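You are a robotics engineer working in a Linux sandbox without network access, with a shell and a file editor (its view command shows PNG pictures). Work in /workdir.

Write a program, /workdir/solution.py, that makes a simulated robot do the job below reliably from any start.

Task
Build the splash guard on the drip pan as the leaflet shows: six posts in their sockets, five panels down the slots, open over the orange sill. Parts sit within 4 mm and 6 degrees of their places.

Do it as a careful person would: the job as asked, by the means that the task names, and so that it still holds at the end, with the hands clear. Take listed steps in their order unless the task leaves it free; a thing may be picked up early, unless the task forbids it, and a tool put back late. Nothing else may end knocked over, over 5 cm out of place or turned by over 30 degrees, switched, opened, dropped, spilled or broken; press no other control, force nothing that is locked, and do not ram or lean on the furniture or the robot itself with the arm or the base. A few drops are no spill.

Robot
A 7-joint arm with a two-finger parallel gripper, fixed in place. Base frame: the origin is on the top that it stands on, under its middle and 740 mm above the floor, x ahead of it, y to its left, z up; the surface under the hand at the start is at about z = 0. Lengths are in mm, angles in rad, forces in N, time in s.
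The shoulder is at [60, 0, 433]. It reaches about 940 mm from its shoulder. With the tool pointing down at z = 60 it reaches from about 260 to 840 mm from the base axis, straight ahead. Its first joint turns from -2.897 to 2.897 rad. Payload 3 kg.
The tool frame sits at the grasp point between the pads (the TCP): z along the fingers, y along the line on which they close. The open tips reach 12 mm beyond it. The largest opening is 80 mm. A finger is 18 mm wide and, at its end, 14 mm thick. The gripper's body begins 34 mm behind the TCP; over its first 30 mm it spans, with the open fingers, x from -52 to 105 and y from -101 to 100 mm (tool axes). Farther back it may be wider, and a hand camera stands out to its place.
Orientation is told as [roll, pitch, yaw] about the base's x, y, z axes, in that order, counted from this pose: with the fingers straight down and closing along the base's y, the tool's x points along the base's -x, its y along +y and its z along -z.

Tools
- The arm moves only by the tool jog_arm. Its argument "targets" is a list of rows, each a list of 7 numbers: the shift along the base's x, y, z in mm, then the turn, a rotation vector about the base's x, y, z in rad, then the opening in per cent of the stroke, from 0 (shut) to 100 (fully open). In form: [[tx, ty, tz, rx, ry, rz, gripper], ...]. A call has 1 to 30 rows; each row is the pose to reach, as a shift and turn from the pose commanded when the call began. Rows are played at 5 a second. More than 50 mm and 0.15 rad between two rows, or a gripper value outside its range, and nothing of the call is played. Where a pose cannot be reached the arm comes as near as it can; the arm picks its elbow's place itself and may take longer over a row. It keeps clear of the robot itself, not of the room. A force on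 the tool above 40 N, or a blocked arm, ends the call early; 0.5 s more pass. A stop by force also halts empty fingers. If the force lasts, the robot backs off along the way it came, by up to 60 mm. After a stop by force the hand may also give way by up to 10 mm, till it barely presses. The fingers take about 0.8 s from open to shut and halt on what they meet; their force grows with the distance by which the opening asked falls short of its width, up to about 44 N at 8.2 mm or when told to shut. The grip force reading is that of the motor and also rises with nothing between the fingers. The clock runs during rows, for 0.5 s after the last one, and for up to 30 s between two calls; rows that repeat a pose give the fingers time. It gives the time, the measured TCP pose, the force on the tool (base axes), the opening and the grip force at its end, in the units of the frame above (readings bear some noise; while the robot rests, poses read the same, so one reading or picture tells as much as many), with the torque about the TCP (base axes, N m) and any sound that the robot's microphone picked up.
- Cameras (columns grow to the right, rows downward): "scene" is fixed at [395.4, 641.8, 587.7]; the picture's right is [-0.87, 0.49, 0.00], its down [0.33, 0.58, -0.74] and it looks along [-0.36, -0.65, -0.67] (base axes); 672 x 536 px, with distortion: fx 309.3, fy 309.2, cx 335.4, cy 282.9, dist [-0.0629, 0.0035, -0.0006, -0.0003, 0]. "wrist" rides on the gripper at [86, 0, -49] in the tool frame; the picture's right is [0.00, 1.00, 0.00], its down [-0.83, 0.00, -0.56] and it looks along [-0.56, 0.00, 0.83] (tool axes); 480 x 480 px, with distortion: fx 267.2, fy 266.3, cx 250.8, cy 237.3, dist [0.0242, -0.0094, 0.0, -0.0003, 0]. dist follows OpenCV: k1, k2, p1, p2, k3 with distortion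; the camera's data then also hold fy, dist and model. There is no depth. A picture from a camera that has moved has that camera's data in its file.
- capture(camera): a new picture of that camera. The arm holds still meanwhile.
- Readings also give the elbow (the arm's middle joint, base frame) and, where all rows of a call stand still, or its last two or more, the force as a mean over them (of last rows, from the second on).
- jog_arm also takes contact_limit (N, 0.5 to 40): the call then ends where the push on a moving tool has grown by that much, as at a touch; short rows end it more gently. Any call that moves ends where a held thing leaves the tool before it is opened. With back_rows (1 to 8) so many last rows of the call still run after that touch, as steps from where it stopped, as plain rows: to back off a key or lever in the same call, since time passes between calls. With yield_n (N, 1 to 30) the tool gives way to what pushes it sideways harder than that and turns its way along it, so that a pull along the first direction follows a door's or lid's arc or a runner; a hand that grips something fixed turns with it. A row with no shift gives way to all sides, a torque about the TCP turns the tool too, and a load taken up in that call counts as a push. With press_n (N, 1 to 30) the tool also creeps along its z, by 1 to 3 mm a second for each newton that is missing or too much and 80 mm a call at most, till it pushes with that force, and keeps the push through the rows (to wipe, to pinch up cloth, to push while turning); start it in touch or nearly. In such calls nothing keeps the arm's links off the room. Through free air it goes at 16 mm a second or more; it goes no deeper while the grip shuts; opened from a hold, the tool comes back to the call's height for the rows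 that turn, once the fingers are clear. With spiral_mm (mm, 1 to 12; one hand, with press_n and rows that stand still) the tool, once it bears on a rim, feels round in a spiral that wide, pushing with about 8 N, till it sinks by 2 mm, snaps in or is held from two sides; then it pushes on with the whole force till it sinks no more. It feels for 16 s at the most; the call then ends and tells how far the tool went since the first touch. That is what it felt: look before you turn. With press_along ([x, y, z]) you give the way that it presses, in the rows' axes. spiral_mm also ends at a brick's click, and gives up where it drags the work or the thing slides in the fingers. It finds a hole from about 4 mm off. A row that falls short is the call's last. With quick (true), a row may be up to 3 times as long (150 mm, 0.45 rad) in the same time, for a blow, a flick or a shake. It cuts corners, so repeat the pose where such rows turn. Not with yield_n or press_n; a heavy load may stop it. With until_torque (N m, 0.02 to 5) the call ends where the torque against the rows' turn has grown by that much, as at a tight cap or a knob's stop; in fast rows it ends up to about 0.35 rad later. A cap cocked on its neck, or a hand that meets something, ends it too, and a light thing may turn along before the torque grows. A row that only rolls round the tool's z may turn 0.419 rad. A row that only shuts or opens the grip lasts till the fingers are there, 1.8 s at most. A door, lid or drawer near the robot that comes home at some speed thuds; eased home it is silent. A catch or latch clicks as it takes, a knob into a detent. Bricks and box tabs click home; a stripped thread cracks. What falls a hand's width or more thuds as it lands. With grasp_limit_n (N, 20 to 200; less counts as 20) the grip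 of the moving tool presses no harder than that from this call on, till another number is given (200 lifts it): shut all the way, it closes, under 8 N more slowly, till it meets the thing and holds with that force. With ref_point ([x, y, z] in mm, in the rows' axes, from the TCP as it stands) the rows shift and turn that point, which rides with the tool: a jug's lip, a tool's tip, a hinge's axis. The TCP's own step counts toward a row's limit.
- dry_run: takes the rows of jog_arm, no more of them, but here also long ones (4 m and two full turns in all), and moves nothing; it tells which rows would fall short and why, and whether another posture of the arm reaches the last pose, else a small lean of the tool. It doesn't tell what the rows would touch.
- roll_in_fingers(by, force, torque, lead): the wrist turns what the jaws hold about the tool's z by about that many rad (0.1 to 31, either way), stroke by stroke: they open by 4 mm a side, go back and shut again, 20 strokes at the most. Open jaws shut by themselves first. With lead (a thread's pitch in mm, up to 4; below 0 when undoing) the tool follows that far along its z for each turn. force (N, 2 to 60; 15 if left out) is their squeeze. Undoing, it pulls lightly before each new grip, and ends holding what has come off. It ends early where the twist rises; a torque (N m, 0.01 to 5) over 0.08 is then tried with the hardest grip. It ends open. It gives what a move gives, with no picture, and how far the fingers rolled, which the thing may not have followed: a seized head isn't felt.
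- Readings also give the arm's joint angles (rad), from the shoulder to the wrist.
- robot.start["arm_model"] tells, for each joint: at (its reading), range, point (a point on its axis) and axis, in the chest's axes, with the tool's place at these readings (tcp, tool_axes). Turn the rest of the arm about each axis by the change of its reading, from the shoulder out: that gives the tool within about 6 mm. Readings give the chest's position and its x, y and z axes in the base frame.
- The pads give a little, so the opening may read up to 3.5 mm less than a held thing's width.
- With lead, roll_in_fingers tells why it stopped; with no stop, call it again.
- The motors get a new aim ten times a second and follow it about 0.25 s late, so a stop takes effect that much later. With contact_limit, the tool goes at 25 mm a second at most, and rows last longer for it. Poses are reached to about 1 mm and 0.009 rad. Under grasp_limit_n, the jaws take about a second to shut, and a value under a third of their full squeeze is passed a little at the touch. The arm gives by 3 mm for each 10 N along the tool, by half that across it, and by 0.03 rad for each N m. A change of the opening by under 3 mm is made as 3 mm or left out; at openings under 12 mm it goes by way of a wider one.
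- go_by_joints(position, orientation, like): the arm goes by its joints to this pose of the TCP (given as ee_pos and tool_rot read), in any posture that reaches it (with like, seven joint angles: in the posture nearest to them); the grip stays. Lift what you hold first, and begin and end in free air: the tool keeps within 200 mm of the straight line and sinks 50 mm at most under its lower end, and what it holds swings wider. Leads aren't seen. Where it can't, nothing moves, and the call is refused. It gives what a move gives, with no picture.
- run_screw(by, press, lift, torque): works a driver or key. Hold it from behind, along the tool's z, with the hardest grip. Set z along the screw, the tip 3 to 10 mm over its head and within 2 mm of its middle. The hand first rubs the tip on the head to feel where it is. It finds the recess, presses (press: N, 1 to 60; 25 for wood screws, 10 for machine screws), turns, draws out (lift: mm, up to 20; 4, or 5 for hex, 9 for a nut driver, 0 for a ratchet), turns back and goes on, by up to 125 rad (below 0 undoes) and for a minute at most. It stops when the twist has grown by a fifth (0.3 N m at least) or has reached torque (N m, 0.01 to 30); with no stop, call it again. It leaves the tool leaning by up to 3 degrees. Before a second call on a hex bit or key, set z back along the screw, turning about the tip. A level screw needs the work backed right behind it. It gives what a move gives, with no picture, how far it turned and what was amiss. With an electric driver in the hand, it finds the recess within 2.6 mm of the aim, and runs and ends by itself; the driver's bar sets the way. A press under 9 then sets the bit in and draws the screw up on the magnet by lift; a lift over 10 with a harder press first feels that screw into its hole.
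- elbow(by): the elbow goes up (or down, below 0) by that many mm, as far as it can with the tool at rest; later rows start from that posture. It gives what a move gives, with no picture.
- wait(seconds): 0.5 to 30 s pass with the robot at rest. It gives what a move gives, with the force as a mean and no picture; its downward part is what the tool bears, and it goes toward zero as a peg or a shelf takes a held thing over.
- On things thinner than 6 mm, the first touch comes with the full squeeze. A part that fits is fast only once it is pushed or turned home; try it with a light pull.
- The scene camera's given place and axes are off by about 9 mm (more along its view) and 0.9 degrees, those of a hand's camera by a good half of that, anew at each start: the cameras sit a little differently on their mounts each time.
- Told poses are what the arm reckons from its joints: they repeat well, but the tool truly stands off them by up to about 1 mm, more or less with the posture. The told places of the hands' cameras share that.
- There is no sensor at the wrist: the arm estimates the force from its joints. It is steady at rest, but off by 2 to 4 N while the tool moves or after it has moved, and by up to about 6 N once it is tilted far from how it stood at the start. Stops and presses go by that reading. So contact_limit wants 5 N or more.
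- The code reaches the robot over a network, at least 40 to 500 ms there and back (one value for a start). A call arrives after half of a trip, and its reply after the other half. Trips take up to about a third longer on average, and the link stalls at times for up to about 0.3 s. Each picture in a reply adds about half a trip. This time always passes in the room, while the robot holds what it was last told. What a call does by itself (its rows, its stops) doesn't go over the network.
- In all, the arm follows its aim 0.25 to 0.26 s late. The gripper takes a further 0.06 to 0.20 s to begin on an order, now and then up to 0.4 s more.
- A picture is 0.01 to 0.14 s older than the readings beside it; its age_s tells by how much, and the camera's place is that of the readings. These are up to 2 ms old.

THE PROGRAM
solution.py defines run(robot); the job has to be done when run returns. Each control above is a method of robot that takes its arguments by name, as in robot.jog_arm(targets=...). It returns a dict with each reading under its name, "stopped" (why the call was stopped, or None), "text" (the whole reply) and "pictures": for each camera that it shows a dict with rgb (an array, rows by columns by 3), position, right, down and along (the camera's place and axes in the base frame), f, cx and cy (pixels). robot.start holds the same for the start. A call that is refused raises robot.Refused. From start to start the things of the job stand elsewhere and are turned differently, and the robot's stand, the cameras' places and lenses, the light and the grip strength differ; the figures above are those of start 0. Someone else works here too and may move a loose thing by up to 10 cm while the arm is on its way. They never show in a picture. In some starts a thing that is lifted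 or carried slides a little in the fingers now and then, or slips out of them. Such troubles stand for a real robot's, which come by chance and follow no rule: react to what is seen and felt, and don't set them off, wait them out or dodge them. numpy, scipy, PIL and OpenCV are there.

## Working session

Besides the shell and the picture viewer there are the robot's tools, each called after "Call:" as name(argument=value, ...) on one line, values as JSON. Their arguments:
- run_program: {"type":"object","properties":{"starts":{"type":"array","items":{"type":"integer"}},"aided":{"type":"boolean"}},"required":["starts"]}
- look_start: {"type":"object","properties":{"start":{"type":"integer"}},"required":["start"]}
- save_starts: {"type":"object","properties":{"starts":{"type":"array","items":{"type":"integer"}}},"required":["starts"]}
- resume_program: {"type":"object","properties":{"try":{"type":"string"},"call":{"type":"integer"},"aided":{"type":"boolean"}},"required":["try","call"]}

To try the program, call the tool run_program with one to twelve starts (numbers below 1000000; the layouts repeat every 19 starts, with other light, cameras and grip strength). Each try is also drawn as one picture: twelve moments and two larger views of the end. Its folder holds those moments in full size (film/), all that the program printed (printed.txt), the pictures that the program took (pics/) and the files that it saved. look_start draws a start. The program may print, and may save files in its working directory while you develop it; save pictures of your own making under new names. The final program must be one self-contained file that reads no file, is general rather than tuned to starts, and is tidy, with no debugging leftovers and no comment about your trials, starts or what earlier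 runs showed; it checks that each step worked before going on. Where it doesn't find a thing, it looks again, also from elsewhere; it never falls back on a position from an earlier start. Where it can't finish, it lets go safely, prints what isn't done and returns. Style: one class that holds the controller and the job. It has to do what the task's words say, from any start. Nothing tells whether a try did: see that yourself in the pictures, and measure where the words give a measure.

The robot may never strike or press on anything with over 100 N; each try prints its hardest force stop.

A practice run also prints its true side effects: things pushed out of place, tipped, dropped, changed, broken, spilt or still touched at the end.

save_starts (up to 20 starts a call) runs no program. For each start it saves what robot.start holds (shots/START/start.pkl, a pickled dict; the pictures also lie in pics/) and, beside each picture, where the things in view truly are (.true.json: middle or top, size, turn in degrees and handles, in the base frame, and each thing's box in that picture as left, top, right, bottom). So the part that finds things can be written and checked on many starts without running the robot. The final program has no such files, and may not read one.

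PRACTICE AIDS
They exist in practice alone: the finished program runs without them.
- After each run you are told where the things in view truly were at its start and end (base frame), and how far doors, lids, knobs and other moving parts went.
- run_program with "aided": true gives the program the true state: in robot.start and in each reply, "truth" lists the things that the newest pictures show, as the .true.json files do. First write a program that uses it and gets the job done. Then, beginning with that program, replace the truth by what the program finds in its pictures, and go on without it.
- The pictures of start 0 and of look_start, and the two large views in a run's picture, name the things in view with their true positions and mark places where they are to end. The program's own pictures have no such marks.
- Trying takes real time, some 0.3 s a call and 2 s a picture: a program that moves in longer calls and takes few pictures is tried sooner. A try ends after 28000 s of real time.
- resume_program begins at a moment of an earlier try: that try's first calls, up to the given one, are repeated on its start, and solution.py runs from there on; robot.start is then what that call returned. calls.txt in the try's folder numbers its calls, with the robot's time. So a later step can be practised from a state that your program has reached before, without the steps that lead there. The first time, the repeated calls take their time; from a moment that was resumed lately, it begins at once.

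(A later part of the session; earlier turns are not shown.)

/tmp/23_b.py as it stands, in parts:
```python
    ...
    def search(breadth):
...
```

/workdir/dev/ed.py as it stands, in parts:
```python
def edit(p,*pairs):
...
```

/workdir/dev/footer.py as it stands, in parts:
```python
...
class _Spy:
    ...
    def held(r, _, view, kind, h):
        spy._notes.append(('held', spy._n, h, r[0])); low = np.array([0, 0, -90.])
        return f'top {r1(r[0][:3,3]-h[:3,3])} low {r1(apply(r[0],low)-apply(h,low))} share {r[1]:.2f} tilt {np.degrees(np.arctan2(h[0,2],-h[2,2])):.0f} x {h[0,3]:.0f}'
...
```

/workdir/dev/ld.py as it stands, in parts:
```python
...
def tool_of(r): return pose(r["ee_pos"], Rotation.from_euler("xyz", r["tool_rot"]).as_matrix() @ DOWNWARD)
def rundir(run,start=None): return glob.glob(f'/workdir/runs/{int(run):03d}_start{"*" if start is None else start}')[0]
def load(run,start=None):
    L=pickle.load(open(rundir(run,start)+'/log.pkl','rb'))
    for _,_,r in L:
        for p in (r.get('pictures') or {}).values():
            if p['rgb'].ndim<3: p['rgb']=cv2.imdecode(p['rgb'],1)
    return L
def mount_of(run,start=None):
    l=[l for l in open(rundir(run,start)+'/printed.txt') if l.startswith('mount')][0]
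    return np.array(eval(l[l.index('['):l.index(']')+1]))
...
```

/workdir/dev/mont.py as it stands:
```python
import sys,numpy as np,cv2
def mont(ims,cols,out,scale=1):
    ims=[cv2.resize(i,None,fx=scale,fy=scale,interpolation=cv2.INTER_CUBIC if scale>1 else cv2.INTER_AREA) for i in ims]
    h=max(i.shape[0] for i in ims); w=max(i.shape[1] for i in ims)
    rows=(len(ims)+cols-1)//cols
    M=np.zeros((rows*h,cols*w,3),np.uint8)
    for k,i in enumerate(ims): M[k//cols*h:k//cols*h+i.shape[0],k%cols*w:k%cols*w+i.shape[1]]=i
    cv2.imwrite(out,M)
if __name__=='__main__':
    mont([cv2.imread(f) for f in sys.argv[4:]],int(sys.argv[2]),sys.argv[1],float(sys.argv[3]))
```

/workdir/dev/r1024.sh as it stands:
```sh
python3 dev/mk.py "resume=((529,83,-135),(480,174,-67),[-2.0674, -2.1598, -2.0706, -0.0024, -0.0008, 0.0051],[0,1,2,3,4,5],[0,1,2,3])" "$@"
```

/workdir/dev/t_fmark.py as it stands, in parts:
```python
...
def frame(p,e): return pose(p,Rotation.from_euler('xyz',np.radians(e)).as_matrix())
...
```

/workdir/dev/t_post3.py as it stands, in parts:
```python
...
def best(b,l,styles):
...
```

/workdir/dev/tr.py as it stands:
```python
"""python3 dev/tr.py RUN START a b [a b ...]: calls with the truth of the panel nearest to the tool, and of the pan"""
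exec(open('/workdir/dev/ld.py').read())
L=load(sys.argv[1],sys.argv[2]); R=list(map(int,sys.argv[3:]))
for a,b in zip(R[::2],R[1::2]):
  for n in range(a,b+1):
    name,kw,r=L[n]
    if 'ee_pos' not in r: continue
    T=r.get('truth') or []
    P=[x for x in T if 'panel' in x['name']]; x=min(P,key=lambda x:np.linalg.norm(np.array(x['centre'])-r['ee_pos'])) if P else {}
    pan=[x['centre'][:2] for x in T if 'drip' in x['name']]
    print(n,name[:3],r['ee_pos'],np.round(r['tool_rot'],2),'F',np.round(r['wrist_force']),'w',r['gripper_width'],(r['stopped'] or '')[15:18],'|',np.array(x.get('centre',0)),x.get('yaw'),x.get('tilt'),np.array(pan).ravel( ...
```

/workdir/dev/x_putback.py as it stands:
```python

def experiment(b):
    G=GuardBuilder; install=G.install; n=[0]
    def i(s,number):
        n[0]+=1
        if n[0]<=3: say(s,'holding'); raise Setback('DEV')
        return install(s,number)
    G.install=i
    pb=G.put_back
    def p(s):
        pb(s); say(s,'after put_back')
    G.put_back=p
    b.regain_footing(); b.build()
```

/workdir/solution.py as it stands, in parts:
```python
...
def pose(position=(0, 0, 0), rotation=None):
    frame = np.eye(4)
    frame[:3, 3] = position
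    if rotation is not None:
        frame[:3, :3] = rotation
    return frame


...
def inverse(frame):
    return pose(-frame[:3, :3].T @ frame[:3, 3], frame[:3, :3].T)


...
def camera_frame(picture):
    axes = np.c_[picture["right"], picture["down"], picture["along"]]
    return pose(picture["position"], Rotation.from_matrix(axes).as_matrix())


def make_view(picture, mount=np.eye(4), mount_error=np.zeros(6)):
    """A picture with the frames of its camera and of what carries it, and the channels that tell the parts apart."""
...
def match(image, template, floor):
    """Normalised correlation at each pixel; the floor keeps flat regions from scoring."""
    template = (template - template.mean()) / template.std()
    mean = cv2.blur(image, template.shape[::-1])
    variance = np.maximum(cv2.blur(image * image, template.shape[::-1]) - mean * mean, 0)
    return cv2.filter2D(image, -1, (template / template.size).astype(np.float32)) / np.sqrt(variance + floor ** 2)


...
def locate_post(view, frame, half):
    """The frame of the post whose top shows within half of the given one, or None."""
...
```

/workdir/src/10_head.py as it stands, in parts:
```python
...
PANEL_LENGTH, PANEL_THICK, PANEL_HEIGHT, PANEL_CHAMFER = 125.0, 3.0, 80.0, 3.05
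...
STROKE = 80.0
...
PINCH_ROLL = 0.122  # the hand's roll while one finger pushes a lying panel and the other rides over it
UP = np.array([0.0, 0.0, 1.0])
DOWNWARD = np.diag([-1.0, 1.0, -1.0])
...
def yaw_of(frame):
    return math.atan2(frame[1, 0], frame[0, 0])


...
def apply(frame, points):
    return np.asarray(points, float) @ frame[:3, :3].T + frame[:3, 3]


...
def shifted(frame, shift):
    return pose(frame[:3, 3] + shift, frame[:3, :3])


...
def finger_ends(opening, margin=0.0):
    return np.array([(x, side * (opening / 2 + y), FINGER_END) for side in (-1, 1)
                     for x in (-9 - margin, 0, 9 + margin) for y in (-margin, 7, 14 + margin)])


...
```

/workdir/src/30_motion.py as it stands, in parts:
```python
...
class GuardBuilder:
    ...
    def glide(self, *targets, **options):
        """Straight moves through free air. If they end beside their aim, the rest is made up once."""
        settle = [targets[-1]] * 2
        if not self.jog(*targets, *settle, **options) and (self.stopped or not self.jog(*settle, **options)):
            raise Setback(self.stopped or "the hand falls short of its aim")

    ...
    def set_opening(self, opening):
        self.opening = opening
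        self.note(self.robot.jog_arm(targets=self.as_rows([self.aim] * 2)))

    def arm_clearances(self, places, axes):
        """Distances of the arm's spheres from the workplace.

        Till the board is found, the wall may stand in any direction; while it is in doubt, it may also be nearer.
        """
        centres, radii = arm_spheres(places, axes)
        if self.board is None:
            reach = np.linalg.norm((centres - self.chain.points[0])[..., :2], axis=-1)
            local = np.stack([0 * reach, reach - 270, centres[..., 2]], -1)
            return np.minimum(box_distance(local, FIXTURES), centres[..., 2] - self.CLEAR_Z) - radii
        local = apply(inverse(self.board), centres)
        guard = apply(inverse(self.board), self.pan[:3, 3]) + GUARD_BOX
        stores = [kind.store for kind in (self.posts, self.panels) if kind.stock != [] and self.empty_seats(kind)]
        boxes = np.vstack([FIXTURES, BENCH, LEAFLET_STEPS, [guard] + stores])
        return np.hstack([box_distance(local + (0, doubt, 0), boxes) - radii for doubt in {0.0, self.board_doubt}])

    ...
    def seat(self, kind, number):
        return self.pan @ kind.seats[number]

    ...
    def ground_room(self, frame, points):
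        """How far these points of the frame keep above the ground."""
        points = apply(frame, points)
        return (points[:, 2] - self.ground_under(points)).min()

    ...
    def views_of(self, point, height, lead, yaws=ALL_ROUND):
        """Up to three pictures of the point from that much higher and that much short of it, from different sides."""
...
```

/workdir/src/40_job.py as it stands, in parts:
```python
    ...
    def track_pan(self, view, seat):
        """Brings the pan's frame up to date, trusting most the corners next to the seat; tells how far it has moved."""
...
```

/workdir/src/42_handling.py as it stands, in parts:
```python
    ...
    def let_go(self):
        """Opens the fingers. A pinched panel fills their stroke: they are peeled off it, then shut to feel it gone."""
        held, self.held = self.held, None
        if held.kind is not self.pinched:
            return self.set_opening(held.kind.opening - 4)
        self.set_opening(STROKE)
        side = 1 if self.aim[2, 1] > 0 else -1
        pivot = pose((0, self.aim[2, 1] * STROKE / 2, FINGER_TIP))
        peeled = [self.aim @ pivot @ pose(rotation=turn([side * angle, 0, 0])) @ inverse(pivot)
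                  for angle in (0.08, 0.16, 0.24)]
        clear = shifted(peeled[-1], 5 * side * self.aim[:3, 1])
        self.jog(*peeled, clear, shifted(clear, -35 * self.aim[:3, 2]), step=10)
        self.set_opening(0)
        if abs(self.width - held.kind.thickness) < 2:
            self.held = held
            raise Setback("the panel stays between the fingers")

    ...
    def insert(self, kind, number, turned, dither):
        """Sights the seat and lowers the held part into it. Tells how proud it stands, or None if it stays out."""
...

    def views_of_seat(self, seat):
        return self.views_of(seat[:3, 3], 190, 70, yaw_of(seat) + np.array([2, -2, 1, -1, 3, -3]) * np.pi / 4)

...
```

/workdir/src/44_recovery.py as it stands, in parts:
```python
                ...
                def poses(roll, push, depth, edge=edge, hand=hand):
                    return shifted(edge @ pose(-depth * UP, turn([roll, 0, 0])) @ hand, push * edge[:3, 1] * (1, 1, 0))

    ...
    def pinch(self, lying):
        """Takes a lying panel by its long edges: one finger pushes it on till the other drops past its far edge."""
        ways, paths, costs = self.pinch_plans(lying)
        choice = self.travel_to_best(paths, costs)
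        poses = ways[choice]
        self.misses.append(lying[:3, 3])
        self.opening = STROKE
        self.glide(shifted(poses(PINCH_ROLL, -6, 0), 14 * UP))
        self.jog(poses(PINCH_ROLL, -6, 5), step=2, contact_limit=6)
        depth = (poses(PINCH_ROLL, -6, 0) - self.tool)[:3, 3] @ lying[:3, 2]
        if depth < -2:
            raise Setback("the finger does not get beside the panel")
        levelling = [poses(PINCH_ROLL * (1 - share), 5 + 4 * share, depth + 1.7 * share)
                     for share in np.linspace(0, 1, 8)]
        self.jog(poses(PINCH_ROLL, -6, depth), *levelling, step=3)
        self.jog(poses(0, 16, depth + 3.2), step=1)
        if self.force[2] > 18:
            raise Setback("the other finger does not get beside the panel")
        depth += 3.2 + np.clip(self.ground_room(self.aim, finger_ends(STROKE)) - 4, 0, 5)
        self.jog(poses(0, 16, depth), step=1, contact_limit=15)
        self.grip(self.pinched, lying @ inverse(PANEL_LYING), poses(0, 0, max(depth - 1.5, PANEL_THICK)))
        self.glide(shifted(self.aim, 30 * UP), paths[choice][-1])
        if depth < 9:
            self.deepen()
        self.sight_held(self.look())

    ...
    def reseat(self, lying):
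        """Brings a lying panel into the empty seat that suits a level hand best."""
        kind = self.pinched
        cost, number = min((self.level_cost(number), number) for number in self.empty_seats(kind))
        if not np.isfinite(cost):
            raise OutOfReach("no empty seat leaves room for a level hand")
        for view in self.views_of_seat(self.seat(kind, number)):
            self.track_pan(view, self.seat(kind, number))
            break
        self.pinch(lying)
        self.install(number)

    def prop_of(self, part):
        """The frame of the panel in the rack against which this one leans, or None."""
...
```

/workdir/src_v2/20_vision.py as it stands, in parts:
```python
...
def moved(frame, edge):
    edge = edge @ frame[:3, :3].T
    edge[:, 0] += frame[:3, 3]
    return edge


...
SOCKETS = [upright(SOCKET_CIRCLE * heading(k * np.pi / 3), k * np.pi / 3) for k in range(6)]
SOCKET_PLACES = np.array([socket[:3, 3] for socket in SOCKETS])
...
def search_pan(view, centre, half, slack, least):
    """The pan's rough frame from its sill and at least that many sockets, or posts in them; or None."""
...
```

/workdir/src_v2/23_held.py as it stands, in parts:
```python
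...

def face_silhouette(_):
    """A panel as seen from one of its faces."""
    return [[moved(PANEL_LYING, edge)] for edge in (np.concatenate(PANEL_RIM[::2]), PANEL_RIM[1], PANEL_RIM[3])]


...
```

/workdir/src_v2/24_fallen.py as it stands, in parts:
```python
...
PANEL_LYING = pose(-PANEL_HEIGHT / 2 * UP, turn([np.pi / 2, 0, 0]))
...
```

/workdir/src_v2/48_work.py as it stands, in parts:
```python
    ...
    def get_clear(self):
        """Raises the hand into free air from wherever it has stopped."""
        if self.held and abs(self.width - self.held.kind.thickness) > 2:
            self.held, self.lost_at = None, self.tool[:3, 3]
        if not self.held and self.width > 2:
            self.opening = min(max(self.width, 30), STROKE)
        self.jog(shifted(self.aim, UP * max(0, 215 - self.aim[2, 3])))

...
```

```bash
cd /workdir && cat > dev/t_corner.py <<'E'
exec(open('/workdir/dev/ld.py').read())
import os,re
for run,st in [(70,1024),(68,1024),(56,125),(56,130),(56,131),(55,122),(55,118)]:
    d=rundir(run,st); L=load(run,st); sol=open(d+'/solution.py').read(); m=re.search(r'RESUME=(\(.*)',sol)
    me=np.array(eval(m[1])[2]) if m else mount_of(run,st)
    for l in open(d+'/printed.txt'):
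        m=re.match(r'sight_corners@(\d+)',l)
        if not m: continue
        n=int(m[1])
        if L[n-1][0]!='go_by_joints': continue
        pic=L[n][2]['pictures']['wrist']; tool=tool_of(L[n-1][2]); v=make_view(pic,np.eye(4),me)
        out=[]
        for x in L[n][2]['truth']:
            if 'post' in x['name']:
                p=locate_post(v,pose((*x['centre'][:2],117)),8)
                if p is not None: out.append(f"{(p[:2,3]-x['centre'][:2]).round(1)}@{(x['centre'][:2]-v.frame[:2,3]).round()}")
        print(run,n,'age',pic['age_s'],'cam-tool',(inverse(tool)@camera_frame(pic))[:3,3].round(1),' '.join(out))
E
python3 dev/t_corner.py
```

```text
70 30 age 0.084 cam-tool [ 86.2   1.  -48.8] [-0.3  0.6]@[-54.  17.] [0.1 0.4]@[ 27. 125.] [0.1 0.3]@[161. 109.]
70 135 age 0.073 cam-tool [ 86.    0.6 -48.6] [-0.1  0.4]@[-53.  19.] [0.  0.2]@[ 28. 127.] [0.1 0.1]@[162. 111.]
70 178 age 0.083 cam-tool [ 86.1   0.7 -48.7] [0.2 0.6]@[ 30. -44.] [-0.4 -0.1]@[ 217. -184.] [0.2 0.3]@[111.  64.] [0.2 0.5]@[298. -77.]
70 225 age 0.094 cam-tool [ 86.1   0.7 -48.5] [0.  0.6]@[-114.  -68.] [-0.   0.2]@[-33.  40.]
70 273 age 0.097 cam-tool [ 86.6   1.3 -48.5] [0.2 0.3]@[-115.  -67.] [0.4 0.1]@[-34.  41.]
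70 431 age 0.092 cam-tool [ 86.6   0.6 -48.6] [0.3 0.3]@[-101.  -12.] [0.5 0.8]@[-19.  95.]
68 30 age 0.083 cam-tool [ 86.3   0.8 -48.5] [-0.   0.2]@[-53.  16.] [ 0.1 -0.1]@[ 28. 124.] [-0.1 -0.1]@[162. 108.]
68 209 age 0.084 cam-tool [ 87.1   0.7 -48.2] [-0.2 -0. ]@[-53.  17.] [-0.  -0.2]@[ 28. 125.] [ 0.  -0.2]@[162. 109.]
68 308 age 0.085 cam-tool [ 86.7   0.4 -49.3] [0.2 0.3]@[-114.  -67.] [0.2 0.1]@[-33.  41.]
56 251 age 0.037 cam-tool [ 86.1   1.1 -48.6] [ 0.3 -0.8]@[-44.  92.] [ 0.8 -0.9]@[87. 58.]
56 250 age 0.031 cam-tool [ 86.1   0.6 -48.8] [0.4 0.1]@[-19. 102.] [0.4 0.4]@[95. 29.]
56 302 age 0.04 cam-tool [ 86.3   0.3 -48.5] [0.5 0.2]@[-107.  -66.] [0.3 0. ]@[-26.  42.]
55 264 age 0.106 cam-tool [ 86.4   0.6 -48.9] [-0.2 -0.2]@[-97. -12.] [-0.2 -0.1]@[-21.  99.]
55 398 age 0.048 cam-tool [ 85.9   1.  -48.6] [-0.2 -0.2]@[172. -87.] [ 0.2 -0.6]@[119.  38.] [ 0.5 -0.1]@[-15.  54.]
```

```bash
cd /workdir && cat > dev/t_off.py <<'E'
exec(open('/workdir/dev/ld.py').read())
import re
rows=[]
for d in sorted(glob.glob('/workdir/runs/0[5-7]*/log.pkl')):
    L=pickle.load(open(d,'rb')); aim=None; seq=[]
    for n,(name,kw,r) in enumerate(L+[('end',{}, {})]):
        if name in('capture','dry_run','start'): continue
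        if name=='jog_arm' and aim is not None and not r['stopped'] and len(kw)==1 and len(kw['targets'])>2:
            aim=aim+kw['targets'][-1][:3]; seq.append(r['ee_pos']-aim)
            if len(seq)==3: rows.append((d.split('/')[3],n,np.array(seq),abs(tool_of(r)[2,2])))
        elif name=='go_by_joints' and not r['stopped']:
            aim=np.array(kw['position']); seq=[r['ee_pos']-aim]
        else: aim=None
S=np.array([r[2] for r in rows]); print(len(S)); print('std',S.std(0)); print('mean',S.mean(0))
for a in range(3): print(np.corrcoef(S[:,:,a].T).round(2).tolist())
e=np.linalg.norm(S[:,2,:2],axis=1); print(np.percentile(e,[50,90,99,100]))
for k in np.argsort(-e)[:8]: print(rows[k][0],rows[k][1],rows[k][2].round(1).tolist(),round(rows[k][3],2))
for w in ((0,0),(0,.5),(.25,.25),(.3,.4),(0,1)):
    e=np.linalg.norm((S[:,2]-w[0]*S[:,0]-w[1]*S[:,1])[:,:2],axis=1); print(w,np.percentile(e,[50,90,99,100]))
E
python3 dev/t_off.py
```

```text
778
std [[0.37 0.38 0.33]
 [0.29 0.31 0.28]
 [0.31 0.31 0.28]]
mean [[-0.01  0.03 -0.  ]
 [-0.04  0.   -0.05]
 [-0.02  0.02 -0.05]]
[[1.0, 0.33, 0.24], [0.33, 1.0, 0.28], [0.24, 0.28, 1.0]]
[[1.0, 0.27, 0.15], [0.27, 1.0, 0.29], [0.15, 0.29, 1.0]]
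[[1.0, 0.19, 0.06], [0.19, 1.0, 0.14], [0.06, 0.14, 1.0]]
[0.37 0.65 0.94 1.48]
056_start128 223 [[0.7, 0.1, -0.0], [0.3, 0.3, -0.2], [1.3, -0.7, 1.3]] 0.71
055_start118 286 [[-0.1, -0.7, -0.0], [0.1, -0.7, -0.1], [-0.2, -1.1, -0.1]] 1.0
056_start125 51 [[0.5, 1.0, -0.3], [0.2, 0.6, -0.2], [0.5, 1.0, -0.1]] 1.0
067_start1024 203 [[-0.3, -0.3, -0.5], [-0.0, 0.8, 0.3], [1.0, 0.2, 0.1]] 1.0
055_start119 126 [[-0.4, -0.2, 0.6], [-0.4, -0.1, -0.4], [-0.5, -0.9, -0.1]] 1.0
055_start119 307 [[-0.0, 0.1, -0.1], [0.2, 0.1, -0.2], [1.0, 0.2, -0.1]] 1.0
055_start119 325 [[0.7, -0.0, -0.3], [0.8, -0.2, -0.2], [0.5, 0.8, -0.1]] 1.0
053_start111 179 [[-0.4, -0.4, 0.4], [-0.2, -0.5, -0.6], [-0.5, -0.8, -0.1]] 0.84
(0, 0) [0.37 0.65 0.94 1.48]
(0, 0.5) [0.37 0.64 0.91 1.44]
(0.25, 0.25) [0.36 0.64 0.89 1.33]
(0.3, 0.4) [0.37 0.67 0.94 1.3 ]
(0, 1) [0.43 0.78 1.12 1.42]
```

```bash
cd /workdir && python3 - <<'E'
exec(open('/workdir/dev/ld.py').read())
L=load(70,1024); N={x[1]:x for x in pickle.load(open(rundir(70,1024)+'/notes.pkl','rb'))}
for n,h in ((287,284),(444,442)):
    kw=L[n][1]; t=pose(kw['position'],Rotation.from_euler('xyz',kw['orientation']).as_matrix()@DOWNWARD)
    print(np.round(kw['position'],1),(t@N[h][3]@PANEL_LYING)[:3,3])
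print([x['centre'] for x in L[273][2]['truth'] if 'post' in x['name']])
me=mount_of(67,1024)
for n in (251,273):
    v=make_view(L[n][2]['pictures']['wrist'],np.eye(4),me)
    if n==251: pan=search_pan(v,(478,176,32),300,6,4); print(pan[:2,3],np.degrees(yaw_of(pan)),apply(pan,SOCKET_PLACES)[4:])
    else:
        for k in (4,5): print(locate_post(v,pan@SOCKETS[k]@pose(UP*85),8)[:2,3])
E
```

```text
[387.3 242.2 237.9] [386.87 244.23 238.  ]
[385.2 245.2 238. ] [385.35 247.07 238.09]
[[346.0, 190.0, 66.0], [399.0, 66.0, 66.0], [533.0, 50.0, 66.0], [427.0, 298.0, 66.0], [561.0, 282.0, 66.0], [614.0, 157.0, 66.0]]
[481.5 175.5] -126.90659223577372 [[428.55 299.68  32.  ]
 [347.48 191.73  32.  ]]
[427.4  298.11]
[346.24 190.27]
```

```bash
cd /workdir && python3 - <<'E'
import sys; sys.path.insert(0,'dev')
from ed import edit
edit('src/23_held.py',
 ('''def face_silhouette(_):
    """A panel as seen from one of its faces."""
    return [[moved(PANEL_LYING, edge)] for''','''def face_silhouette(eye):
    """The face that a panel turns to the eye."""
    face = shifted(PANEL_LYING, (0, np.sign(eye[1]) * PANEL_THICK / 2, 0))
    return [[moved(face, edge)] for'''))
edit('src/42_handling.py',
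 ('''        clear = shifted(peeled[-1]''','''        peeled = [shifted(tool, UP * max(0, 1 - self.ground_room(tool, finger_ends(STROKE)))) for tool in peeled]
        clear = shifted(peeled[-1]'''),
 ("        if abs(self.width - held.kind.thickness) < 2:\n","        if self.width > 2:\n"),
 ('''    def views_of_seat(self, seat):
        return self.views_of(seat[:3, 3], 190, 70,''','''    def views_of_seat(self, seat, height=190, lead=70):
        return self.views_of(seat[:3, 3], height, lead,'''))
edit('src/44_recovery.py',
 ('''        """Brings a lying panel into the empty seat that suits a level hand best."""''','''        """Brings a lying panel into the empty seat that suits a level hand best, sighted past the panel's end."""'''),
 ('''        for view in self.views_of_seat(self.seat(kind, number)):
            self.track_pan(view, self.seat(kind, number))
            break
        self.pinch(lying)
''','''        self.pinch(lying)
        for view in islice(self.views_of_seat(self.seat(kind, number), 220, 25), 1):
            self.track_pan(view, self.seat(kind, number))
'''))
edit('src/48_work.py',("min(max(self.width, 30), STROKE)","min(max(self.width + 6, 30), STROKE)"))
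E
python3 dev/wrap.py; python3 dev/t_face.py | awk '{$4="";print}' | sed 's/.*err/err/' | tr '\n' ';'; sed -i 's/n\[0\]<=3/n[0]<=2/' dev/x_putback.py; sh dev/r1024.sh extra=dev/x_putback.py
```

```text
err [ 0.2 0.5 -0.7] tilt [ 0.4 -0.2] 0.75;err [1.5 0.9 0.2] tilt [-3. -1.6] 0.68;err [ 0.7 0. -0.1] tilt [ 0.7 -0.6] 0.69;err [1. 0.3 0.3] tilt [0.2 0.1] 0.75;err [ 6.1 0.1 -0.4] tilt [ 0.3 -1.1] 0.76;err [0.9 0.3 0. ] tilt [11.7 -0.4] 0.79;err [-0.6 0.3 0. ] tilt [-0.1 -0.1] 0.73;err [0.8 0.1 0.3] tilt [0.4 0.2] 0.77;err [ 1. 0.6 -0.2] tilt [ 0.6 -0.2] 0.69;err [ 1. 0.9 -0.3] tilt [ 0.3 -0.3] 0.71;err [ 0.8 0.4 -0.2] tilt [0.1 0.1] 0.75;err [-0.7 -0.2 0.5] tilt [-11.3 -0.1] 0.75;err [ 1.5 0. -0.4] tilt [ 0.3 -0.2] 0.76;err [ 1.3 -0.3 -0.3] tilt [ 0.4 -0.1] 0.75;err [ 1.4 -0. 0.4] tilt [ 0.4 -0. ] 0.73;err [1.5 0.4 0. ] tilt [0.1 0.1] 0.77;err [ 0.9 -0.4 0.2] tilt [0.4 0.1] 0.76;err [ 1.1 0.1 -0.1] tilt [ 0.3 -0.1] 0.73;err [ 1. 0.1 -0.1] tilt [ 0.4 -0.1] 0.73;DROPS=[]
STOP=99
RESUME=((529,83,-135),(480,174,-67),[-2.0674, -2.1598, -2.0706, -0.0024, -0.0008, 0.0051],[0,1,2,3,4,5],[0,1,2,3])
```

Call:
resume_program(try="066_start1024", call=256, aided=true)

```text
start 1024: the program ran to its end; ended at 1315 s after 355 calls; force stops 0; side effects: none; picture: runs/071_start1024/film.png
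truly, at the start (base frame, mm): hexagonal drip pan middle [479.0, 174.0, 27.0], turned -67.0 degrees; slotted corner post middle [755.0, 380.0, 60.0], turned -135.0 degrees; slotted corner post middle [709.0, 334.0, 60.0], turned -110.0 degrees; slotted corner post middle [663.0, 288.0, 60.0], turned -85.0 degrees; slotted corner post middle [819.0, 317.0, 60.0], turned -60.0 degrees; slotted corner post middle [773.0, 271.0, 60.0], turned -35.0 degrees; slotted corner post middle [727.0, 225.0, 60.0], turned -10.0 degrees; guard panel middle [246.0, -58.0, 48.0], turned -135.0 degrees; guard panel middle [280.0, -92.0, 48.0], turned -135.0 degrees; guard panel middle [314.0, -126.0, 48.0], turned -135.0 degrees; guard panel middle [348.0, -160.0, 48.0], turned -135.0 degrees; guard panel middle [382.0, -194.0, 48.0], turned -135.0 degrees; splash guard kit board middle [529.0, 83.0, 14.0], turned -135.0 degrees
truly, at the end (base frame, mm): hexagonal drip pan middle [476.0, 177.0, 27.0], turned -67.0 degrees; slotted corner post middle [342.0, 195.0, 66.0], turned 53.0 degrees; slotted corner post middle [395.0, 70.0, 66.0], turned 113.0 degrees; slotted corner post middle [528.0, 53.0, 66.0], turned 173.0 degrees; slotted corner post middle [424.0, 302.0, 66.0], turned -127.0 degrees; slotted corner post middle [558.0, 285.0, 66.0], turned -67.0 degrees; slotted corner post middle [610.0, 160.0, 66.0], turned -7.0 degrees; guard panel middle [491.0, 294.0, 72.0], turned -7.0 degrees; guard panel middle [585.0, 223.0, 72.0], turned -67.0 degrees; guard panel middle [462.0, 62.0, 72.0], turned -7.0 degrees; guard panel middle [384.0, 250.0, 72.0], turned 53.0 degrees; guard panel middle [570.0, 107.0, 72.0], turned -127.0 degrees; splash guard kit board middle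 [527.0, 85.0, 14.0], turned -135.0 degrees
```

```bash
cd /workdir && grep -v -E '^  #|^search_f|^survey|^inspect|^find_pan' runs/071_start1024/printed.txt | cut -c1-200 | grep -v '^ *$'; grep capture runs/066_start1024/calls.txt | sed -n '100,112p' | tr '\n' ';'
```

```text
Setback: the other finger does not get beside the panel.
drag@60 w=0.0
drag@83 w=0.0
drag@106 w=0.0
fit_held@134 top [-0.8, -0.0, -0.6] low [-1.5, -0.0, -0.9] share 0.69 tilt -37 x 0
pinch@134 w=79.2
sight_corners@137 4:[-1.7, 2.2] 5:[-2.1, 2.7]
holding [338.6 282.1 283.2] w 79.2 F [ 1.4 -0.9 -1.4]  | [338.0, 282.0, 282.0] -37.0 90 [280.0, 284.0]
Setback: DEV.
set_down@148 w=0.0
put_back@148 done
after put_back [ 354.6 -167.8  174.8] w 0.0 F [ 1.5  1.3 -1.9]  | [351.0, -164.0, 30.0] -135.0 90 [28.0, 31.0]
Setback: the other finger does not get beside the panel.
drag@205 w=0.0
fit_held@231 top [1.0, 0.1, 3.1] low [0.8, 0.1, 3.4] share 0.77 tilt -35 x 0
pinch@231 w=78.9
sight_corners@234 1:[-1.3, -1.7] 4:[-0.8, -1.7] 5:[-0.8, -1.4]
holding [446.3 257.  282.5] w 78.9 F [ 1.1 -1.1 -1.4]  | [446.0, 257.0, 278.0] 8.0 90 [276.0, 279.0]
Setback: DEV.
set_down@246 w=0.0
put_back@246 done
after put_back [ 353.5 -167.6  175.3] w 0.0 F [ 0.4 -0.3 -1.7]  | [350.0, -164.0, 30.0] -135.0 90 [28.0, 31.0]
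Setback: the other finger does not get beside the panel.
drag@302 w=0.0
fit_held@331 top [0.2, 0.1, -1.5] low [0.3, 0.1, -1.7] share 0.75 tilt 56 x 0
pinch@331 w=79.2
sight_corners@334 4:[-0.4, -2.4] 5:[-0.4, -2.3]
fit_held@339 top [-1.7, -0.1, 2.9] low [-1.5, -0.1, 3.0] share 0.68 tilt -149 x 0
insert@341 proud 41.2
lower@351 press 1.6
install@353 == panel 4
The splash guard is built.
cpu 290
363 667.2 s capture;365 670.1 s capture;367 673.1 s capture;369 675.3 s capture;371 678.3 s capture;373 680.9 s capture;379 693.6 s capture;381 696.3 s capture;383 700.2 s capture;386 703.6 s capture;388 706.6 s capture;390 709.5 s capture;392 711.2 s capture;
```

```bash
cd /workdir && cat > dev/t_pinch.py <<'E'
"""python3 dev/t_pinch.py RUNGLOB: each pinch as steps: tool z, roll, Fz, lateral F, panel centre in the tool frame (y, z)"""
exec(open('/workdir/dev/ld.py').read())
for d in sorted(glob.glob(f'/workdir/runs/{sys.argv[1]}*/log.pkl')):
    L=pickle.load(open(d,'rb'))
    for n,(name,kw,r) in enumerate(L):
        if name=='jog_arm' and kw.get('contact_limit')==6 and r['gripper_width']>79.3 and n+4<len(L) and len(L[n+1][1].get('targets',[]))>=9 and L[n-1][2].get('grip_force',99)<15:
            out=[]; s=None
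            for k in range(n,n+5):
                r=L[k][2]
                if L[k][0]!='jog_arm' or r['ee_pos'][2]>100: break
                P=[x for x in r.get('truth') or [] if 'panel' in x['name'] and np.linalg.norm(np.array(x['centre'])-r['ee_pos'])<60]
                t=tool_of(r); c=apply(inverse(t),P[0]['centre']) if P else np.full(3,np.nan); s=s or -np.sign(t[2,1]); F=np.array(r['wrist_force'])
                out.append(f"z{t[2,3]:.1f} r{-s*t[2,1]:.2f} F{F[2]:.0f},{s*F@t[:3,1]:.0f} p({-s*c[1]:.1f},{c[2]:.1f},{P and P[0]['tilt']}){'S' if r['stopped'] else ''}")
            print(d.split('/')[3][:3],n,' | '.join(out),'w',r.get('gripper_width'))
E
python3 dev/t_pinch.py '0[567]'
```

```text
055 403 z43.0 r0.13 F4,-0 p(7.3,14.0,90) | z42.2 r0.02 F17,6 p(-0.3,12.2,90) | z30.2 r-0.01 F4,3 p(-0.3,0.2,90) | z29.5 r-0.01 F3,1 p(0.2,-0.5,90) | z29.5 r-0.01 F3,1 p(0.2,-0.5,90) w 79.4
055 269 z42.8 r0.12 F2,0 p(6.3,13.7,90) | z36.8 r0.00 F4,0 p(-0.4,6.8,90) | z35.3 r0.00 F2,3 p(0.1,5.3,90) | z30.0 r0.00 F4,0 p(-0.0,0.0,90) | z29.9 r0.00 F1,1 p(-0.1,-0.1,90) w 79.4
056 255 z42.7 r0.12 F2,-0 p(6.2,13.6,90) | z41.8 r0.02 F20,3 p(0.6,11.8,91) | z29.3 r-0.02 F2,1 p(1.0,-0.7,90) | z30.3 r-0.01 F2,1 p(1.0,-0.7,89) | z30.2 r-0.00 F1,1 p(1.1,-0.8,89) w 79.0
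056 305 z41.0 r0.12 F-1,-1 p(6.4,11.4,90) | z34.9 r0.00 F2,1 p(-0.1,4.6,90) | z33.1 r0.00 F2,-0 p(-0.2,2.8,90) | z28.9 r0.00 F2,-1 p(-0.1,-1.3,90) | z28.4 r0.00 F0,-1 p(-0.2,-1.8,90) w 79.0
056 254 z43.2 r0.12 F0,-2 p(5.7,14.0,90) | z36.8 r0.00 F2,-1 p(-0.0,6.8,90) | z35.6 r0.00 F-0,-2 p(-0.3,5.6,90) | z31.0 r0.00 F-0,-3 p(0.4,1.0,90) | z30.9 r0.00 F-1,-2 p(0.4,0.9,90) w 79.1
056 307 z42.8 r0.12 F-0,2 p(5.8,13.6,90) | z36.6 r-0.00 F1,0 p(-0.0,6.6,90) | z35.0 r0.00 F1,3 p(-0.4,5.0,90) | z30.0 r0.00 F1,2 p(0.5,0.0,90) | z29.9 r0.00 F1,2 p(0.5,-0.1,90) w 79.4
056 404 z42.9 r0.12 F-0,0 p(5.8,13.7,90) | z36.6 r0.00 F0,1 p(0.0,6.6,90) | z34.9 r0.00 F-1,1 p(-0.4,4.9,90) | z30.0 r0.00 F0,-0 p(-0.2,0.0,90) | z30.0 r0.00 F0,0 p(-0.2,0.0,90) w 79.2
058 105 z43.0 r0.13 F-0,-0 p(6.0,13.9,90) | z42.4 r0.01 F17,5 p(0.4,12.4,91) | z42.2 r0.03 F2,1 p(2.7,12.3,90)S | z42.4 r0.02 F4,0 p(3.7,12.5,90)S | z43.2 r0.01 F6,1 p(34.9,13.4,90) w 0.0
058 137 z42.9 r0.12 F-1,2 p(6.2,13.8,90) | z37.1 r0.00 F2,0 p(-0.3,7.1,90) | z35.2 r0.00 F-0,2 p(-0.1,5.2,90) | z30.7 r0.00 F2,1 p(0.2,0.7,90) | z30.3 r0.00 F9,-2 p(0.3,0.3,90) w 79.2
059 73 z42.3 r0.12 F-0,1 p(5.8,13.1,90) | z37.2 r0.01 F8,-1 p(-0.3,7.2,90) | z34.5 r0.00 F-0,1 p(0.1,4.5,90) | z29.7 r0.00 F2,0 p(0.1,-0.3,90) | z29.3 r0.00 F-0,1 p(-0.0,-0.7,90) w 79.2
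061 118 z40.6 r0.12 F2,-3 p(5.1,11.2,90) | z34.3 r0.00 F-1,-1 p(-0.5,4.1,90) | z32.6 r0.00 F2,1 p(0.1,2.7,90) | z28.0 r0.00 F1,-0 p(0.1,-2.0,90) | z27.8 r0.00 F1,-1 p(0.1,-2.2,90) w 79.0
063 105 z42.9 r0.12 F1,-1 p(4.8,13.6,90) | z36.5 r0.00 F2,2 p(-0.8,6.5,90) | z35.0 r0.00 F-0,1 p(-0.2,5.0,90) | z30.5 r0.00 F2,1 p(0.0,0.5,90) | z30.1 r0.00 F6,-1 p(-0.1,0.1,90) w 79.2
068 40 z20.3 r0.12 F2,0 p(6.6,14.2,90) | z19.8 r0.02 F16,3 p(0.4,11.7,89) | z13.2 r-0.01 F16,15 p(0.8,6.1,90) | z13.2 r-0.01 F16,13 p(0.3,6.1,90) | z13.3 r-0.01 F17,9 p(-0.1,6.1,90) w 78.9
068 213 z32.8 r0.12 F1,-0 p(5.5,18.6,90)S | z28.8 r0.00 F6,4 p(0.9,13.8,90) | z28.6 r0.01 F10,5 p(0.3,12.6,89) | z28.5 r0.00 F20,5 p(0.2,10.5,85) | z29.0 r-0.01 F22,-3 p(13.2,13.9,90) w 0.0
068 312 z32.5 r0.12 F0,1 p(5.3,18.3,90)S | z28.7 r0.01 F6,2 p(-0.3,13.7,90) | z28.5 r0.01 F10,2 p(0.3,12.5,90) | z26.9 r0.01 F0,1 p(0.2,10.9,91)S | z26.9 r0.01 F-0,1 p(-0.0,10.9,90) w 78.9
070 39 z20.0 r0.12 F-0,0 p(6.1,13.8,90) | z19.8 r0.02 F17,3 p(0.6,11.7,89) | z19.6 r0.02 F22,6 p(0.7,11.5,89) w 79.5
070 139 z42.6 r0.12 F1,0 p(7.5,13.6,90) | z36.5 r0.00 F2,-1 p(-0.2,6.5,90) | z35.1 r0.00 F-0,2 p(-0.1,5.1,90) | z29.8 r0.00 F1,2 p(0.5,-0.2,90) | z29.6 r0.00 F0,2 p(0.5,-0.4,90) w 79.2
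070 183 z42.7 r0.12 F1,1 p(6.2,13.5,90) | z36.9 r-0.00 F1,1 p(-0.1,6.9,90) | z35.3 r-0.00 F0,2 p(-0.4,5.3,90) | z29.6 r-0.00 F1,1 p(-0.1,-0.4,90) | z29.5 r-0.00 F1,1 p(-0.1,-0.5,90) w 79.2
070 230 z42.9 r0.12 F-0,1 p(6.1,13.7,90) | z36.4 r0.00 F2,2 p(0.3,6.4,90) | z35.5 r0.00 F-1,1 p(0.3,5.5,90) | z30.4 r0.00 F-0,1 p(0.3,0.4,90) | z30.3 r0.00 F-1,0 p(0.3,0.3,90) w 79.2
070 278 z42.6 r0.12 F1,0 p(5.8,13.4,90) | z35.9 r0.00 F1,1 p(-0.1,5.9,89) | z35.2 r-0.00 F-1,8 p(-0.5,5.2,89) | z29.6 r0.00 F1,2 p(0.1,-0.4,90) | z29.6 r0.00 F1,2 p(0.2,-0.4,90) w 79.2
070 436 z42.4 r0.13 F1,0 p(6.2,13.3,90) | z36.1 r-0.00 F1,1 p(-0.1,6.1,90) | z34.5 r-0.00 F-0,2 p(0.6,4.5,90) | z30.0 r0.00 F-1,1 p(0.4,0.0,90) | z30.0 r0.00 F-0,1 p(0.5,0.0,90) w 79.2
071 31 z20.0 r0.12 F0,1 p(6.5,13.9,90) | z20.2 r0.01 F16,3 p(0.5,11.1,88) | z19.9 r0.02 F21,5 p(0.7,11.8,88) w 79.5
071 128 z42.6 r0.12 F1,-1 p(6.2,13.5,90) | z35.7 r0.00 F-0,0 p(0.3,3.7,87) | z35.1 r0.00 F1,10 p(-0.5,3.1,87) | z30.5 r-0.00 F3,1 p(0.1,0.5,90) | z30.3 r-0.00 F4,2 p(-0.1,0.3,90) w 79.2
071 173 z42.5 r0.12 F2,0 p(7.0,13.4,90) | z42.0 r0.02 F18,4 p(0.9,11.0,88) | z41.8 r0.02 F22,7 p(0.6,11.8,89) w 79.5
071 225 z42.4 r0.12 F-0,-1 p(7.3,13.4,90) | z36.2 r0.00 F0,1 p(-0.0,6.2,90) | z34.7 r-0.00 F0,0 p(0.7,4.7,90) | z29.4 r0.00 F0,-0 p(0.1,-0.6,90) | z29.4 r0.00 F0,-0 p(0.1,-0.6,90) w 79.2
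071 271 z42.7 r0.12 F2,0 p(5.9,13.5,90) | z42.3 r0.02 F16,4 p(0.7,12.3,89) | z41.9 r0.02 F20,6 p(0.0,11.9,89) w 79.5
071 325 z42.7 r0.12 F0,0 p(6.5,13.6,90) | z36.1 r-0.00 F-1,0 p(0.3,6.1,90) | z35.0 r-0.00 F0,1 p(-0.3,5.0,90) | z29.9 r-0.00 F0,1 p(0.6,-0.1,90) | z29.8 r-0.00 F0,1 p(0.6,-0.2,90) w 79.2
```

```bash
cd /workdir && python3 - <<'E'
exec(open('/workdir/dev/ld.py').read())
import collections
for d in sorted(glob.glob(f'/workdir/runs/0[567]*/log.pkl')):
    L=pickle.load(open(d,'rb')); w=L[0][2].get('gripper_width'); g=100; out=[]
    for n,(name,kw,r) in enumerate(L):
        if name=='jog_arm':
            if kw['targets'][-1][6]==100 and g!=100:
                nx=[L[k][2].get('gripper_width') for k in range(n+1,min(n+4,len(L))) if L[k][0]=='jog_arm' and L[k][1]['targets'][-1][6]==100]
                out.append(f"{w}>{r['gripper_width']}(f{r['grip_force']}){nx}")
            g=kw['targets'][-1][6]
        w=r.get('gripper_width',w)
    if out: print(d.split('/')[3],' '.join(out[:6]))
E
```

```text
055_start118 0.0>79.4(f0.0)[79.4, 79.4, 80.0] 79.4>80.0(f0.1)[80.0, 80.0]
055_start122 22.0>80.0(f0.1)[80.0, 80.0, 80.0] 79.4>80.0(f0.2)[80.0, 80.0]
056_start125 22.1>79.8(f0.0)[79.8, 79.6, 80.1] 79.0>80.1(f0.0)[80.1, 80.1]
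056_start128 0.0>79.6(f0.0)[79.6, 79.9, 79.9] 79.0>79.9(f0.2)[79.9, 79.9]
056_start130 22.0>80.0(f0.1)[80.0, 80.0, 80.0] 79.1>80.0(f0.0)[80.0, 80.0]
056_start131 0.0>79.9(f0.2)[79.9, 79.9, 79.9] 79.4>79.9(f0.1)[79.9, 79.9]
056_start133 0.0>79.9(f0.1)[79.9, 79.9, 79.9] 79.2>79.9(f0.2)[79.9, 79.9]
058_start127 0.0>79.6(f0.1)[79.6, 79.6, 79.6] 0.0>79.6(f0.0)[79.6, 80.0, 80.0] 79.2>80.0(f0.0)[80.0, 80.0]
059_start127 0.0>79.6(f0.1)[79.6, 80.0, 80.0] 79.2>80.0(f0.1)[80.0, 80.0]
061_start138 0.0>80.0(f0.1)[80.0, 80.0, 80.0] 79.0>80.0(f0.0)[80.0, 80.0]
063_start133 0.0>79.9(f0.1)[79.9, 79.9, 79.9] 79.2>79.9(f0.0)[79.9, 79.9]
068_start1024 0.0>79.5(f0.1)[79.5, 79.5, 79.8] 79.2>80.1(f0.1)[80.1, 80.1] 0.0>79.8(f0.1)[79.8, 79.8, 79.8] 59.4>79.5(f0.0)[79.5, 79.5, 79.5] 78.9>80.1(f0.0)[80.1] 78.9>80.1(f0.0)[80.1, 80.1]
069_start1024 0.0>80.1(f0.0)[80.1]
070_start1024 0.0>79.5(f0.0)[79.5, 79.5, 79.5] 0.0>79.8(f0.0)[79.8, 80.1, 80.1] 79.2>80.1(f0.0)[80.1] 0.0>80.1(f0.0)[80.1, 80.1, 80.1] 78.9>80.1(f0.0)[80.1] 0.0>80.1(f0.0)[80.1, 80.1, 80.1]
071_start1024 0.0>79.5(f0.0)[79.5, 79.2, 79.2] 0.0>79.8(f0.1)[79.8, 80.1, 80.1] 79.2>80.1(f0.2)[80.1] 0.0>79.5(f0.1)[79.5, 79.5, 79.5] 0.0>80.1(f0.1)[80.1, 80.1, 80.1] 78.9>80.1(f0.0)[80.1]
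```

```bash
cd /workdir && python3 - <<'E'
import sys; sys.path.insert(0,'dev')
from ed import edit
edit('src/30_motion.py',
 ('''    def arm_clearances(self''','''    def open_wide(self):
        """Opens the fingers to the very end of their stroke, which one order may leave them just short of."""
        for _ in range(8):
            self.set_opening(STROKE - 10)
            self.set_opening(STROKE)
            if self.width > STROKE - 0.15:
                break

    def arm_clearances(self'''))
edit('src/44_recovery.py',
 ('''        self.opening = STROKE
        self.glide(shifted(poses(PINCH_ROLL''','''        self.open_wide()
        self.glide(shifted(poses(PINCH_ROLL'''))
E
python3 dev/wrap.py; sh dev/r1024.sh
```

```text
DROPS=[]
STOP=99
RESUME=((529,83,-135),(480,174,-67),[-2.0674, -2.1598, -2.0706, -0.0024, -0.0008, 0.0051],[0,1,2,3,4,5],[0,1,2,3])
```

Call:
resume_program(try="066_start1024", call=373, aided=true)

```text
start 1024: the program ran to its end; ended at 1517 s after 302 calls; force stops 0; side effects: none; picture: runs/072_start1024/film.png
truly, at the start (base frame, mm): hexagonal drip pan middle [479.0, 174.0, 27.0], turned -67.0 degrees; slotted corner post middle [755.0, 380.0, 60.0], turned -135.0 degrees; slotted corner post middle [709.0, 334.0, 60.0], turned -110.0 degrees; slotted corner post middle [663.0, 288.0, 60.0], turned -85.0 degrees; slotted corner post middle [819.0, 317.0, 60.0], turned -60.0 degrees; slotted corner post middle [773.0, 271.0, 60.0], turned -35.0 degrees; slotted corner post middle [727.0, 225.0, 60.0], turned -10.0 degrees; guard panel middle [246.0, -58.0, 48.0], turned -135.0 degrees; guard panel middle [280.0, -92.0, 48.0], turned -135.0 degrees; guard panel middle [314.0, -126.0, 48.0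], turned -135.0 degrees; guard panel middle [348.0, -160.0, 48.0], turned -135.0 degrees; guard panel middle [382.0, -194.0, 48.0], turned -135.0 degrees; splash guard kit board middle [529.0, 83.0, 14.0], turned -135.0 degrees
truly, at the end (base frame, mm): hexagonal drip pan middle [481.0, 172.0, 27.0], turned -67.0 degrees; slotted corner post middle [346.0, 188.0, 66.0], turned 53.0 degrees; slotted corner post middle [400.0, 64.0, 66.0], turned 113.0 degrees; slotted corner post middle [534.0, 48.0, 66.0], turned 173.0 degrees; slotted corner post middle [427.0, 296.0, 66.0], turned -127.0 degrees; slotted corner post middle [562.0, 280.0, 66.0], turned -67.0 degrees; slotted corner post middle [615.0, 156.0, 66.0], turned -7.0 degrees; guard panel middle [494.0, 288.0, 72.0], turned -7.0 degrees; guard panel middle [589.0, 218.0, 72.0], turned -67.0 degrees; guard panel middle [467.0, 56.0, 72.0], turned -7.0 degrees; guard panel middle [462.0, 169.0, 16.0], turned -135.0 degrees; guard panel middle [575.0, 102.0, 72.0], turned -127.0 degrees; splash guard kit board middle [529.0, 83.0, 14.0], turned -135.0 degrees; splash guard leaflet middle [718.0, -106.0, 133.0], turned -135.0 degrees
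```

```bash
cd /workdir && grep -v -E '^  #|^survey|^inspect' runs/072_start1024/printed.txt | cut -c1-160 | grep -v '^ *$'; python3 dev/t_pinch.py 072
```

```text
find_pan@3 [0.0, 0.0, 0.0] [0.0, 0.0, 0.0]
search_fallen@17 n=3 ([292.6, -121.5, 20.0], [3.6, 4.2, 135.3]) mark 0.35 truth ([425.0, 154.0, 33.0], 90, -159.0)
search_fallen@27 n=3 ([292.3, -122.0, 22.1], [7.8, 2.9, 137.0]) mark 0.35 truth ([425.0, 154.0, 33.0], 90, -159.0)
search_fallen@33 n=3 ([425.5, 154.3, 33.7], [-1.1, 15.0, 21.1]) mark 0.99 truth ([425.0, 154.0, 33.0], 90, -159.0)
search_fallen@39 n=3 ([425.1, 153.5, 34.3], [-0.9, 14.6, 20.9]) mark 0.99 truth ([425.0, 154.0, 33.0], 90, -159.0)
Setback: no posture of the arm gets there.
find_pan@42 [0.0, 0.0, 0.0] [0.0, 0.0, 0.0]
search_fallen@52 n=3 ([425.0, 153.9, 33.6], [1.0, -14.7, -158.4]) mark 0.99 truth ([425.0, 154.0, 33.0], 90, -159.0)
search_fallen@58 n=3 ([424.6, 154.7, 33.0], [-1.2, 14.5, 21.3]) mark 0.99 truth ([425.0, 154.0, 33.0], 90, -159.0)
Setback: no posture of the arm gets there.
find_pan@61 [0.0, 0.0, 0.0] [0.0, 0.0, 0.0]
search_fallen@71 n=3 ([425.2, 153.6, 34.2], [-1.0, 14.7, 20.8]) mark 0.99 truth ([425.0, 154.0, 33.0], 90, -159.0)
search_fallen@77 n=3 ([424.4, 154.4, 32.9], [-0.6, 14.0, 21.4]) mark 0.99 truth ([425.0, 154.0, 33.0], 90, -159.0)
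Setback: no posture of the arm gets there.
find_pan@80 [0.0, 0.0, 0.0] [0.0, 0.0, 0.0]
search_fallen@90 n=3 ([424.7, 154.9, 34.3], [2.2, -14.6, -159.3]) mark 0.99 truth ([425.0, 154.0, 33.0], 90, -159.0)
search_fallen@96 n=3 ([424.7, 153.6, 33.9], [-0.2, 14.0, 21.3]) mark 0.99 truth ([425.0, 154.0, 33.0], 90, -159.0)
drag@104 w=0.0
search_fallen@114 n=3 ([422.4, 192.5, 32.0], [0.9, 16.4, 45.2]) mark 0.94 truth ([419.0, 193.0, 32.0], 90, -135.0)
search_fallen@120 n=3 ([419.5, 191.8, 33.6], [-2.0, 14.9, 43.9]) mark 0.97 truth ([419.0, 193.0, 32.0], 90, -135.0)
drag@128 w=0.0
search_fallen@139 n=3 ([443.1, 179.5, 15.0], [0.2, 1.3, -136.1]) mark 0.99 truth ([444.0, 178.0, 16.0], 90, -135.0)
search_fallen@145 n=3 ([443.4, 178.8, 16.7], [-1.7, -0.7, 43.9]) mark 0.99 truth ([444.0, 178.0, 16.0], 90, -135.0)
drag@151 w=0.0
search_fallen@162 n=3 ([457.8, 171.4, 18.3], [1.3, 0.5, 44.2]) mark 0.99 truth ([457.0, 171.0, 16.0], 90, -135.0)
search_fallen@168 n=3 ([457.0, 171.4, 17.7], [2.0, 1.0, -136.1]) mark 0.99 truth ([457.0, 171.0, 16.0], 90, -135.0)
Setback: the panel is not in the fingers.
find_pan@195 [-0.7, 1.7, 0.0] [0.0, 0.0, 0.5]
search_fallen@206 n=3 ([492.4, 139.0, 18.1], [1.3, 0.9, -134.6]) mark 0.98 truth ([493.0, 139.0, 16.0], 90, -135.0)
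search_fallen@212 n=3 ([492.9, 140.0, 18.7], [-1.6, 0.4, 45.8]) mark 0.95 truth ([493.0, 139.0, 16.0], 90, -135.0)
Setback: no posture of the arm gets there.
find_pan@215 [1.2, 0.5, 0.0] [0.0, 0.0, -0.3]
search_fallen@226 n=3 ([493.5, 137.9, 17.6], [1.5, -0.8, -135.3]) mark 0.98 truth ([493.0, 139.0, 16.0], 90, -135.0)
search_fallen@232 n=3 ([492.3, 140.2, 16.5], [0.7, 2.1, -135.0]) mark 0.97 truth ([493.0, 139.0, 16.0], 90, -135.0)
Setback: no posture of the arm gets there.
find_pan@235 [-1.2, -0.5, 0.0] [0.0, 0.0, 0.1]
search_fallen@246 n=3 ([492.3, 140.3, 17.1], [1.9, 0.1, -135.0]) mark 0.95 truth ([493.0, 139.0, 16.0], 90, -135.0)
search_fallen@252 n=3 ([492.6, 139.6, 18.4], [-0.3, -0.3, 45.4]) mark 0.93 truth ([493.0, 139.0, 16.0], 90, -135.0)
Setback: no posture of the arm gets there.
find_pan@255 [0.3, -0.1, 0.0] [0.0, 0.0, -0.1]
search_fallen@267 n=3 ([492.7, 138.0, 17.8], [-0.8, -0.7, 45.0]) mark 0.99 truth ([493.0, 139.0, 16.0], 90, -135.0)
search_fallen@273 n=3 ([493.0, 138.3, 17.1], [-2.4, -0.2, 45.2]) mark 0.99 truth ([493.0, 139.0, 16.0], 90, -135.0)
Setback: no posture of the arm gets there.
find_pan@276 [-0.0, -0.4, 0.0] [0.0, 0.0, 0.0]
search_fallen@287 n=3 ([493.4, 139.2, 18.2], [-4.6, 2.6, 43.8]) mark 0.98 truth ([493.0, 139.0, 16.0], 90, -135.0)
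search_fallen@293 n=3 ([493.1, 138.5, 17.1], [0.8, -0.4, -135.4]) mark 0.97 truth ([493.0, 139.0, 16.0], 90, -135.0)
drag@300 w=0.0
put_back@301 done
Not done: not in place: panel 5.
cpu 441
072 188 z32.9 r0.12 F1,-0 p(5.8,18.7,90)S | z28.8 r0.01 F4,2 p(0.0,13.8,90) | z28.4 r0.01 F10,2 p(0.2,12.4,89) | z28.4 r0.01 F10,1 p(-0.0,12.4,89) | z29.3 r0.00 F11,2 p(33.0,14.4,90) w 0.0
```

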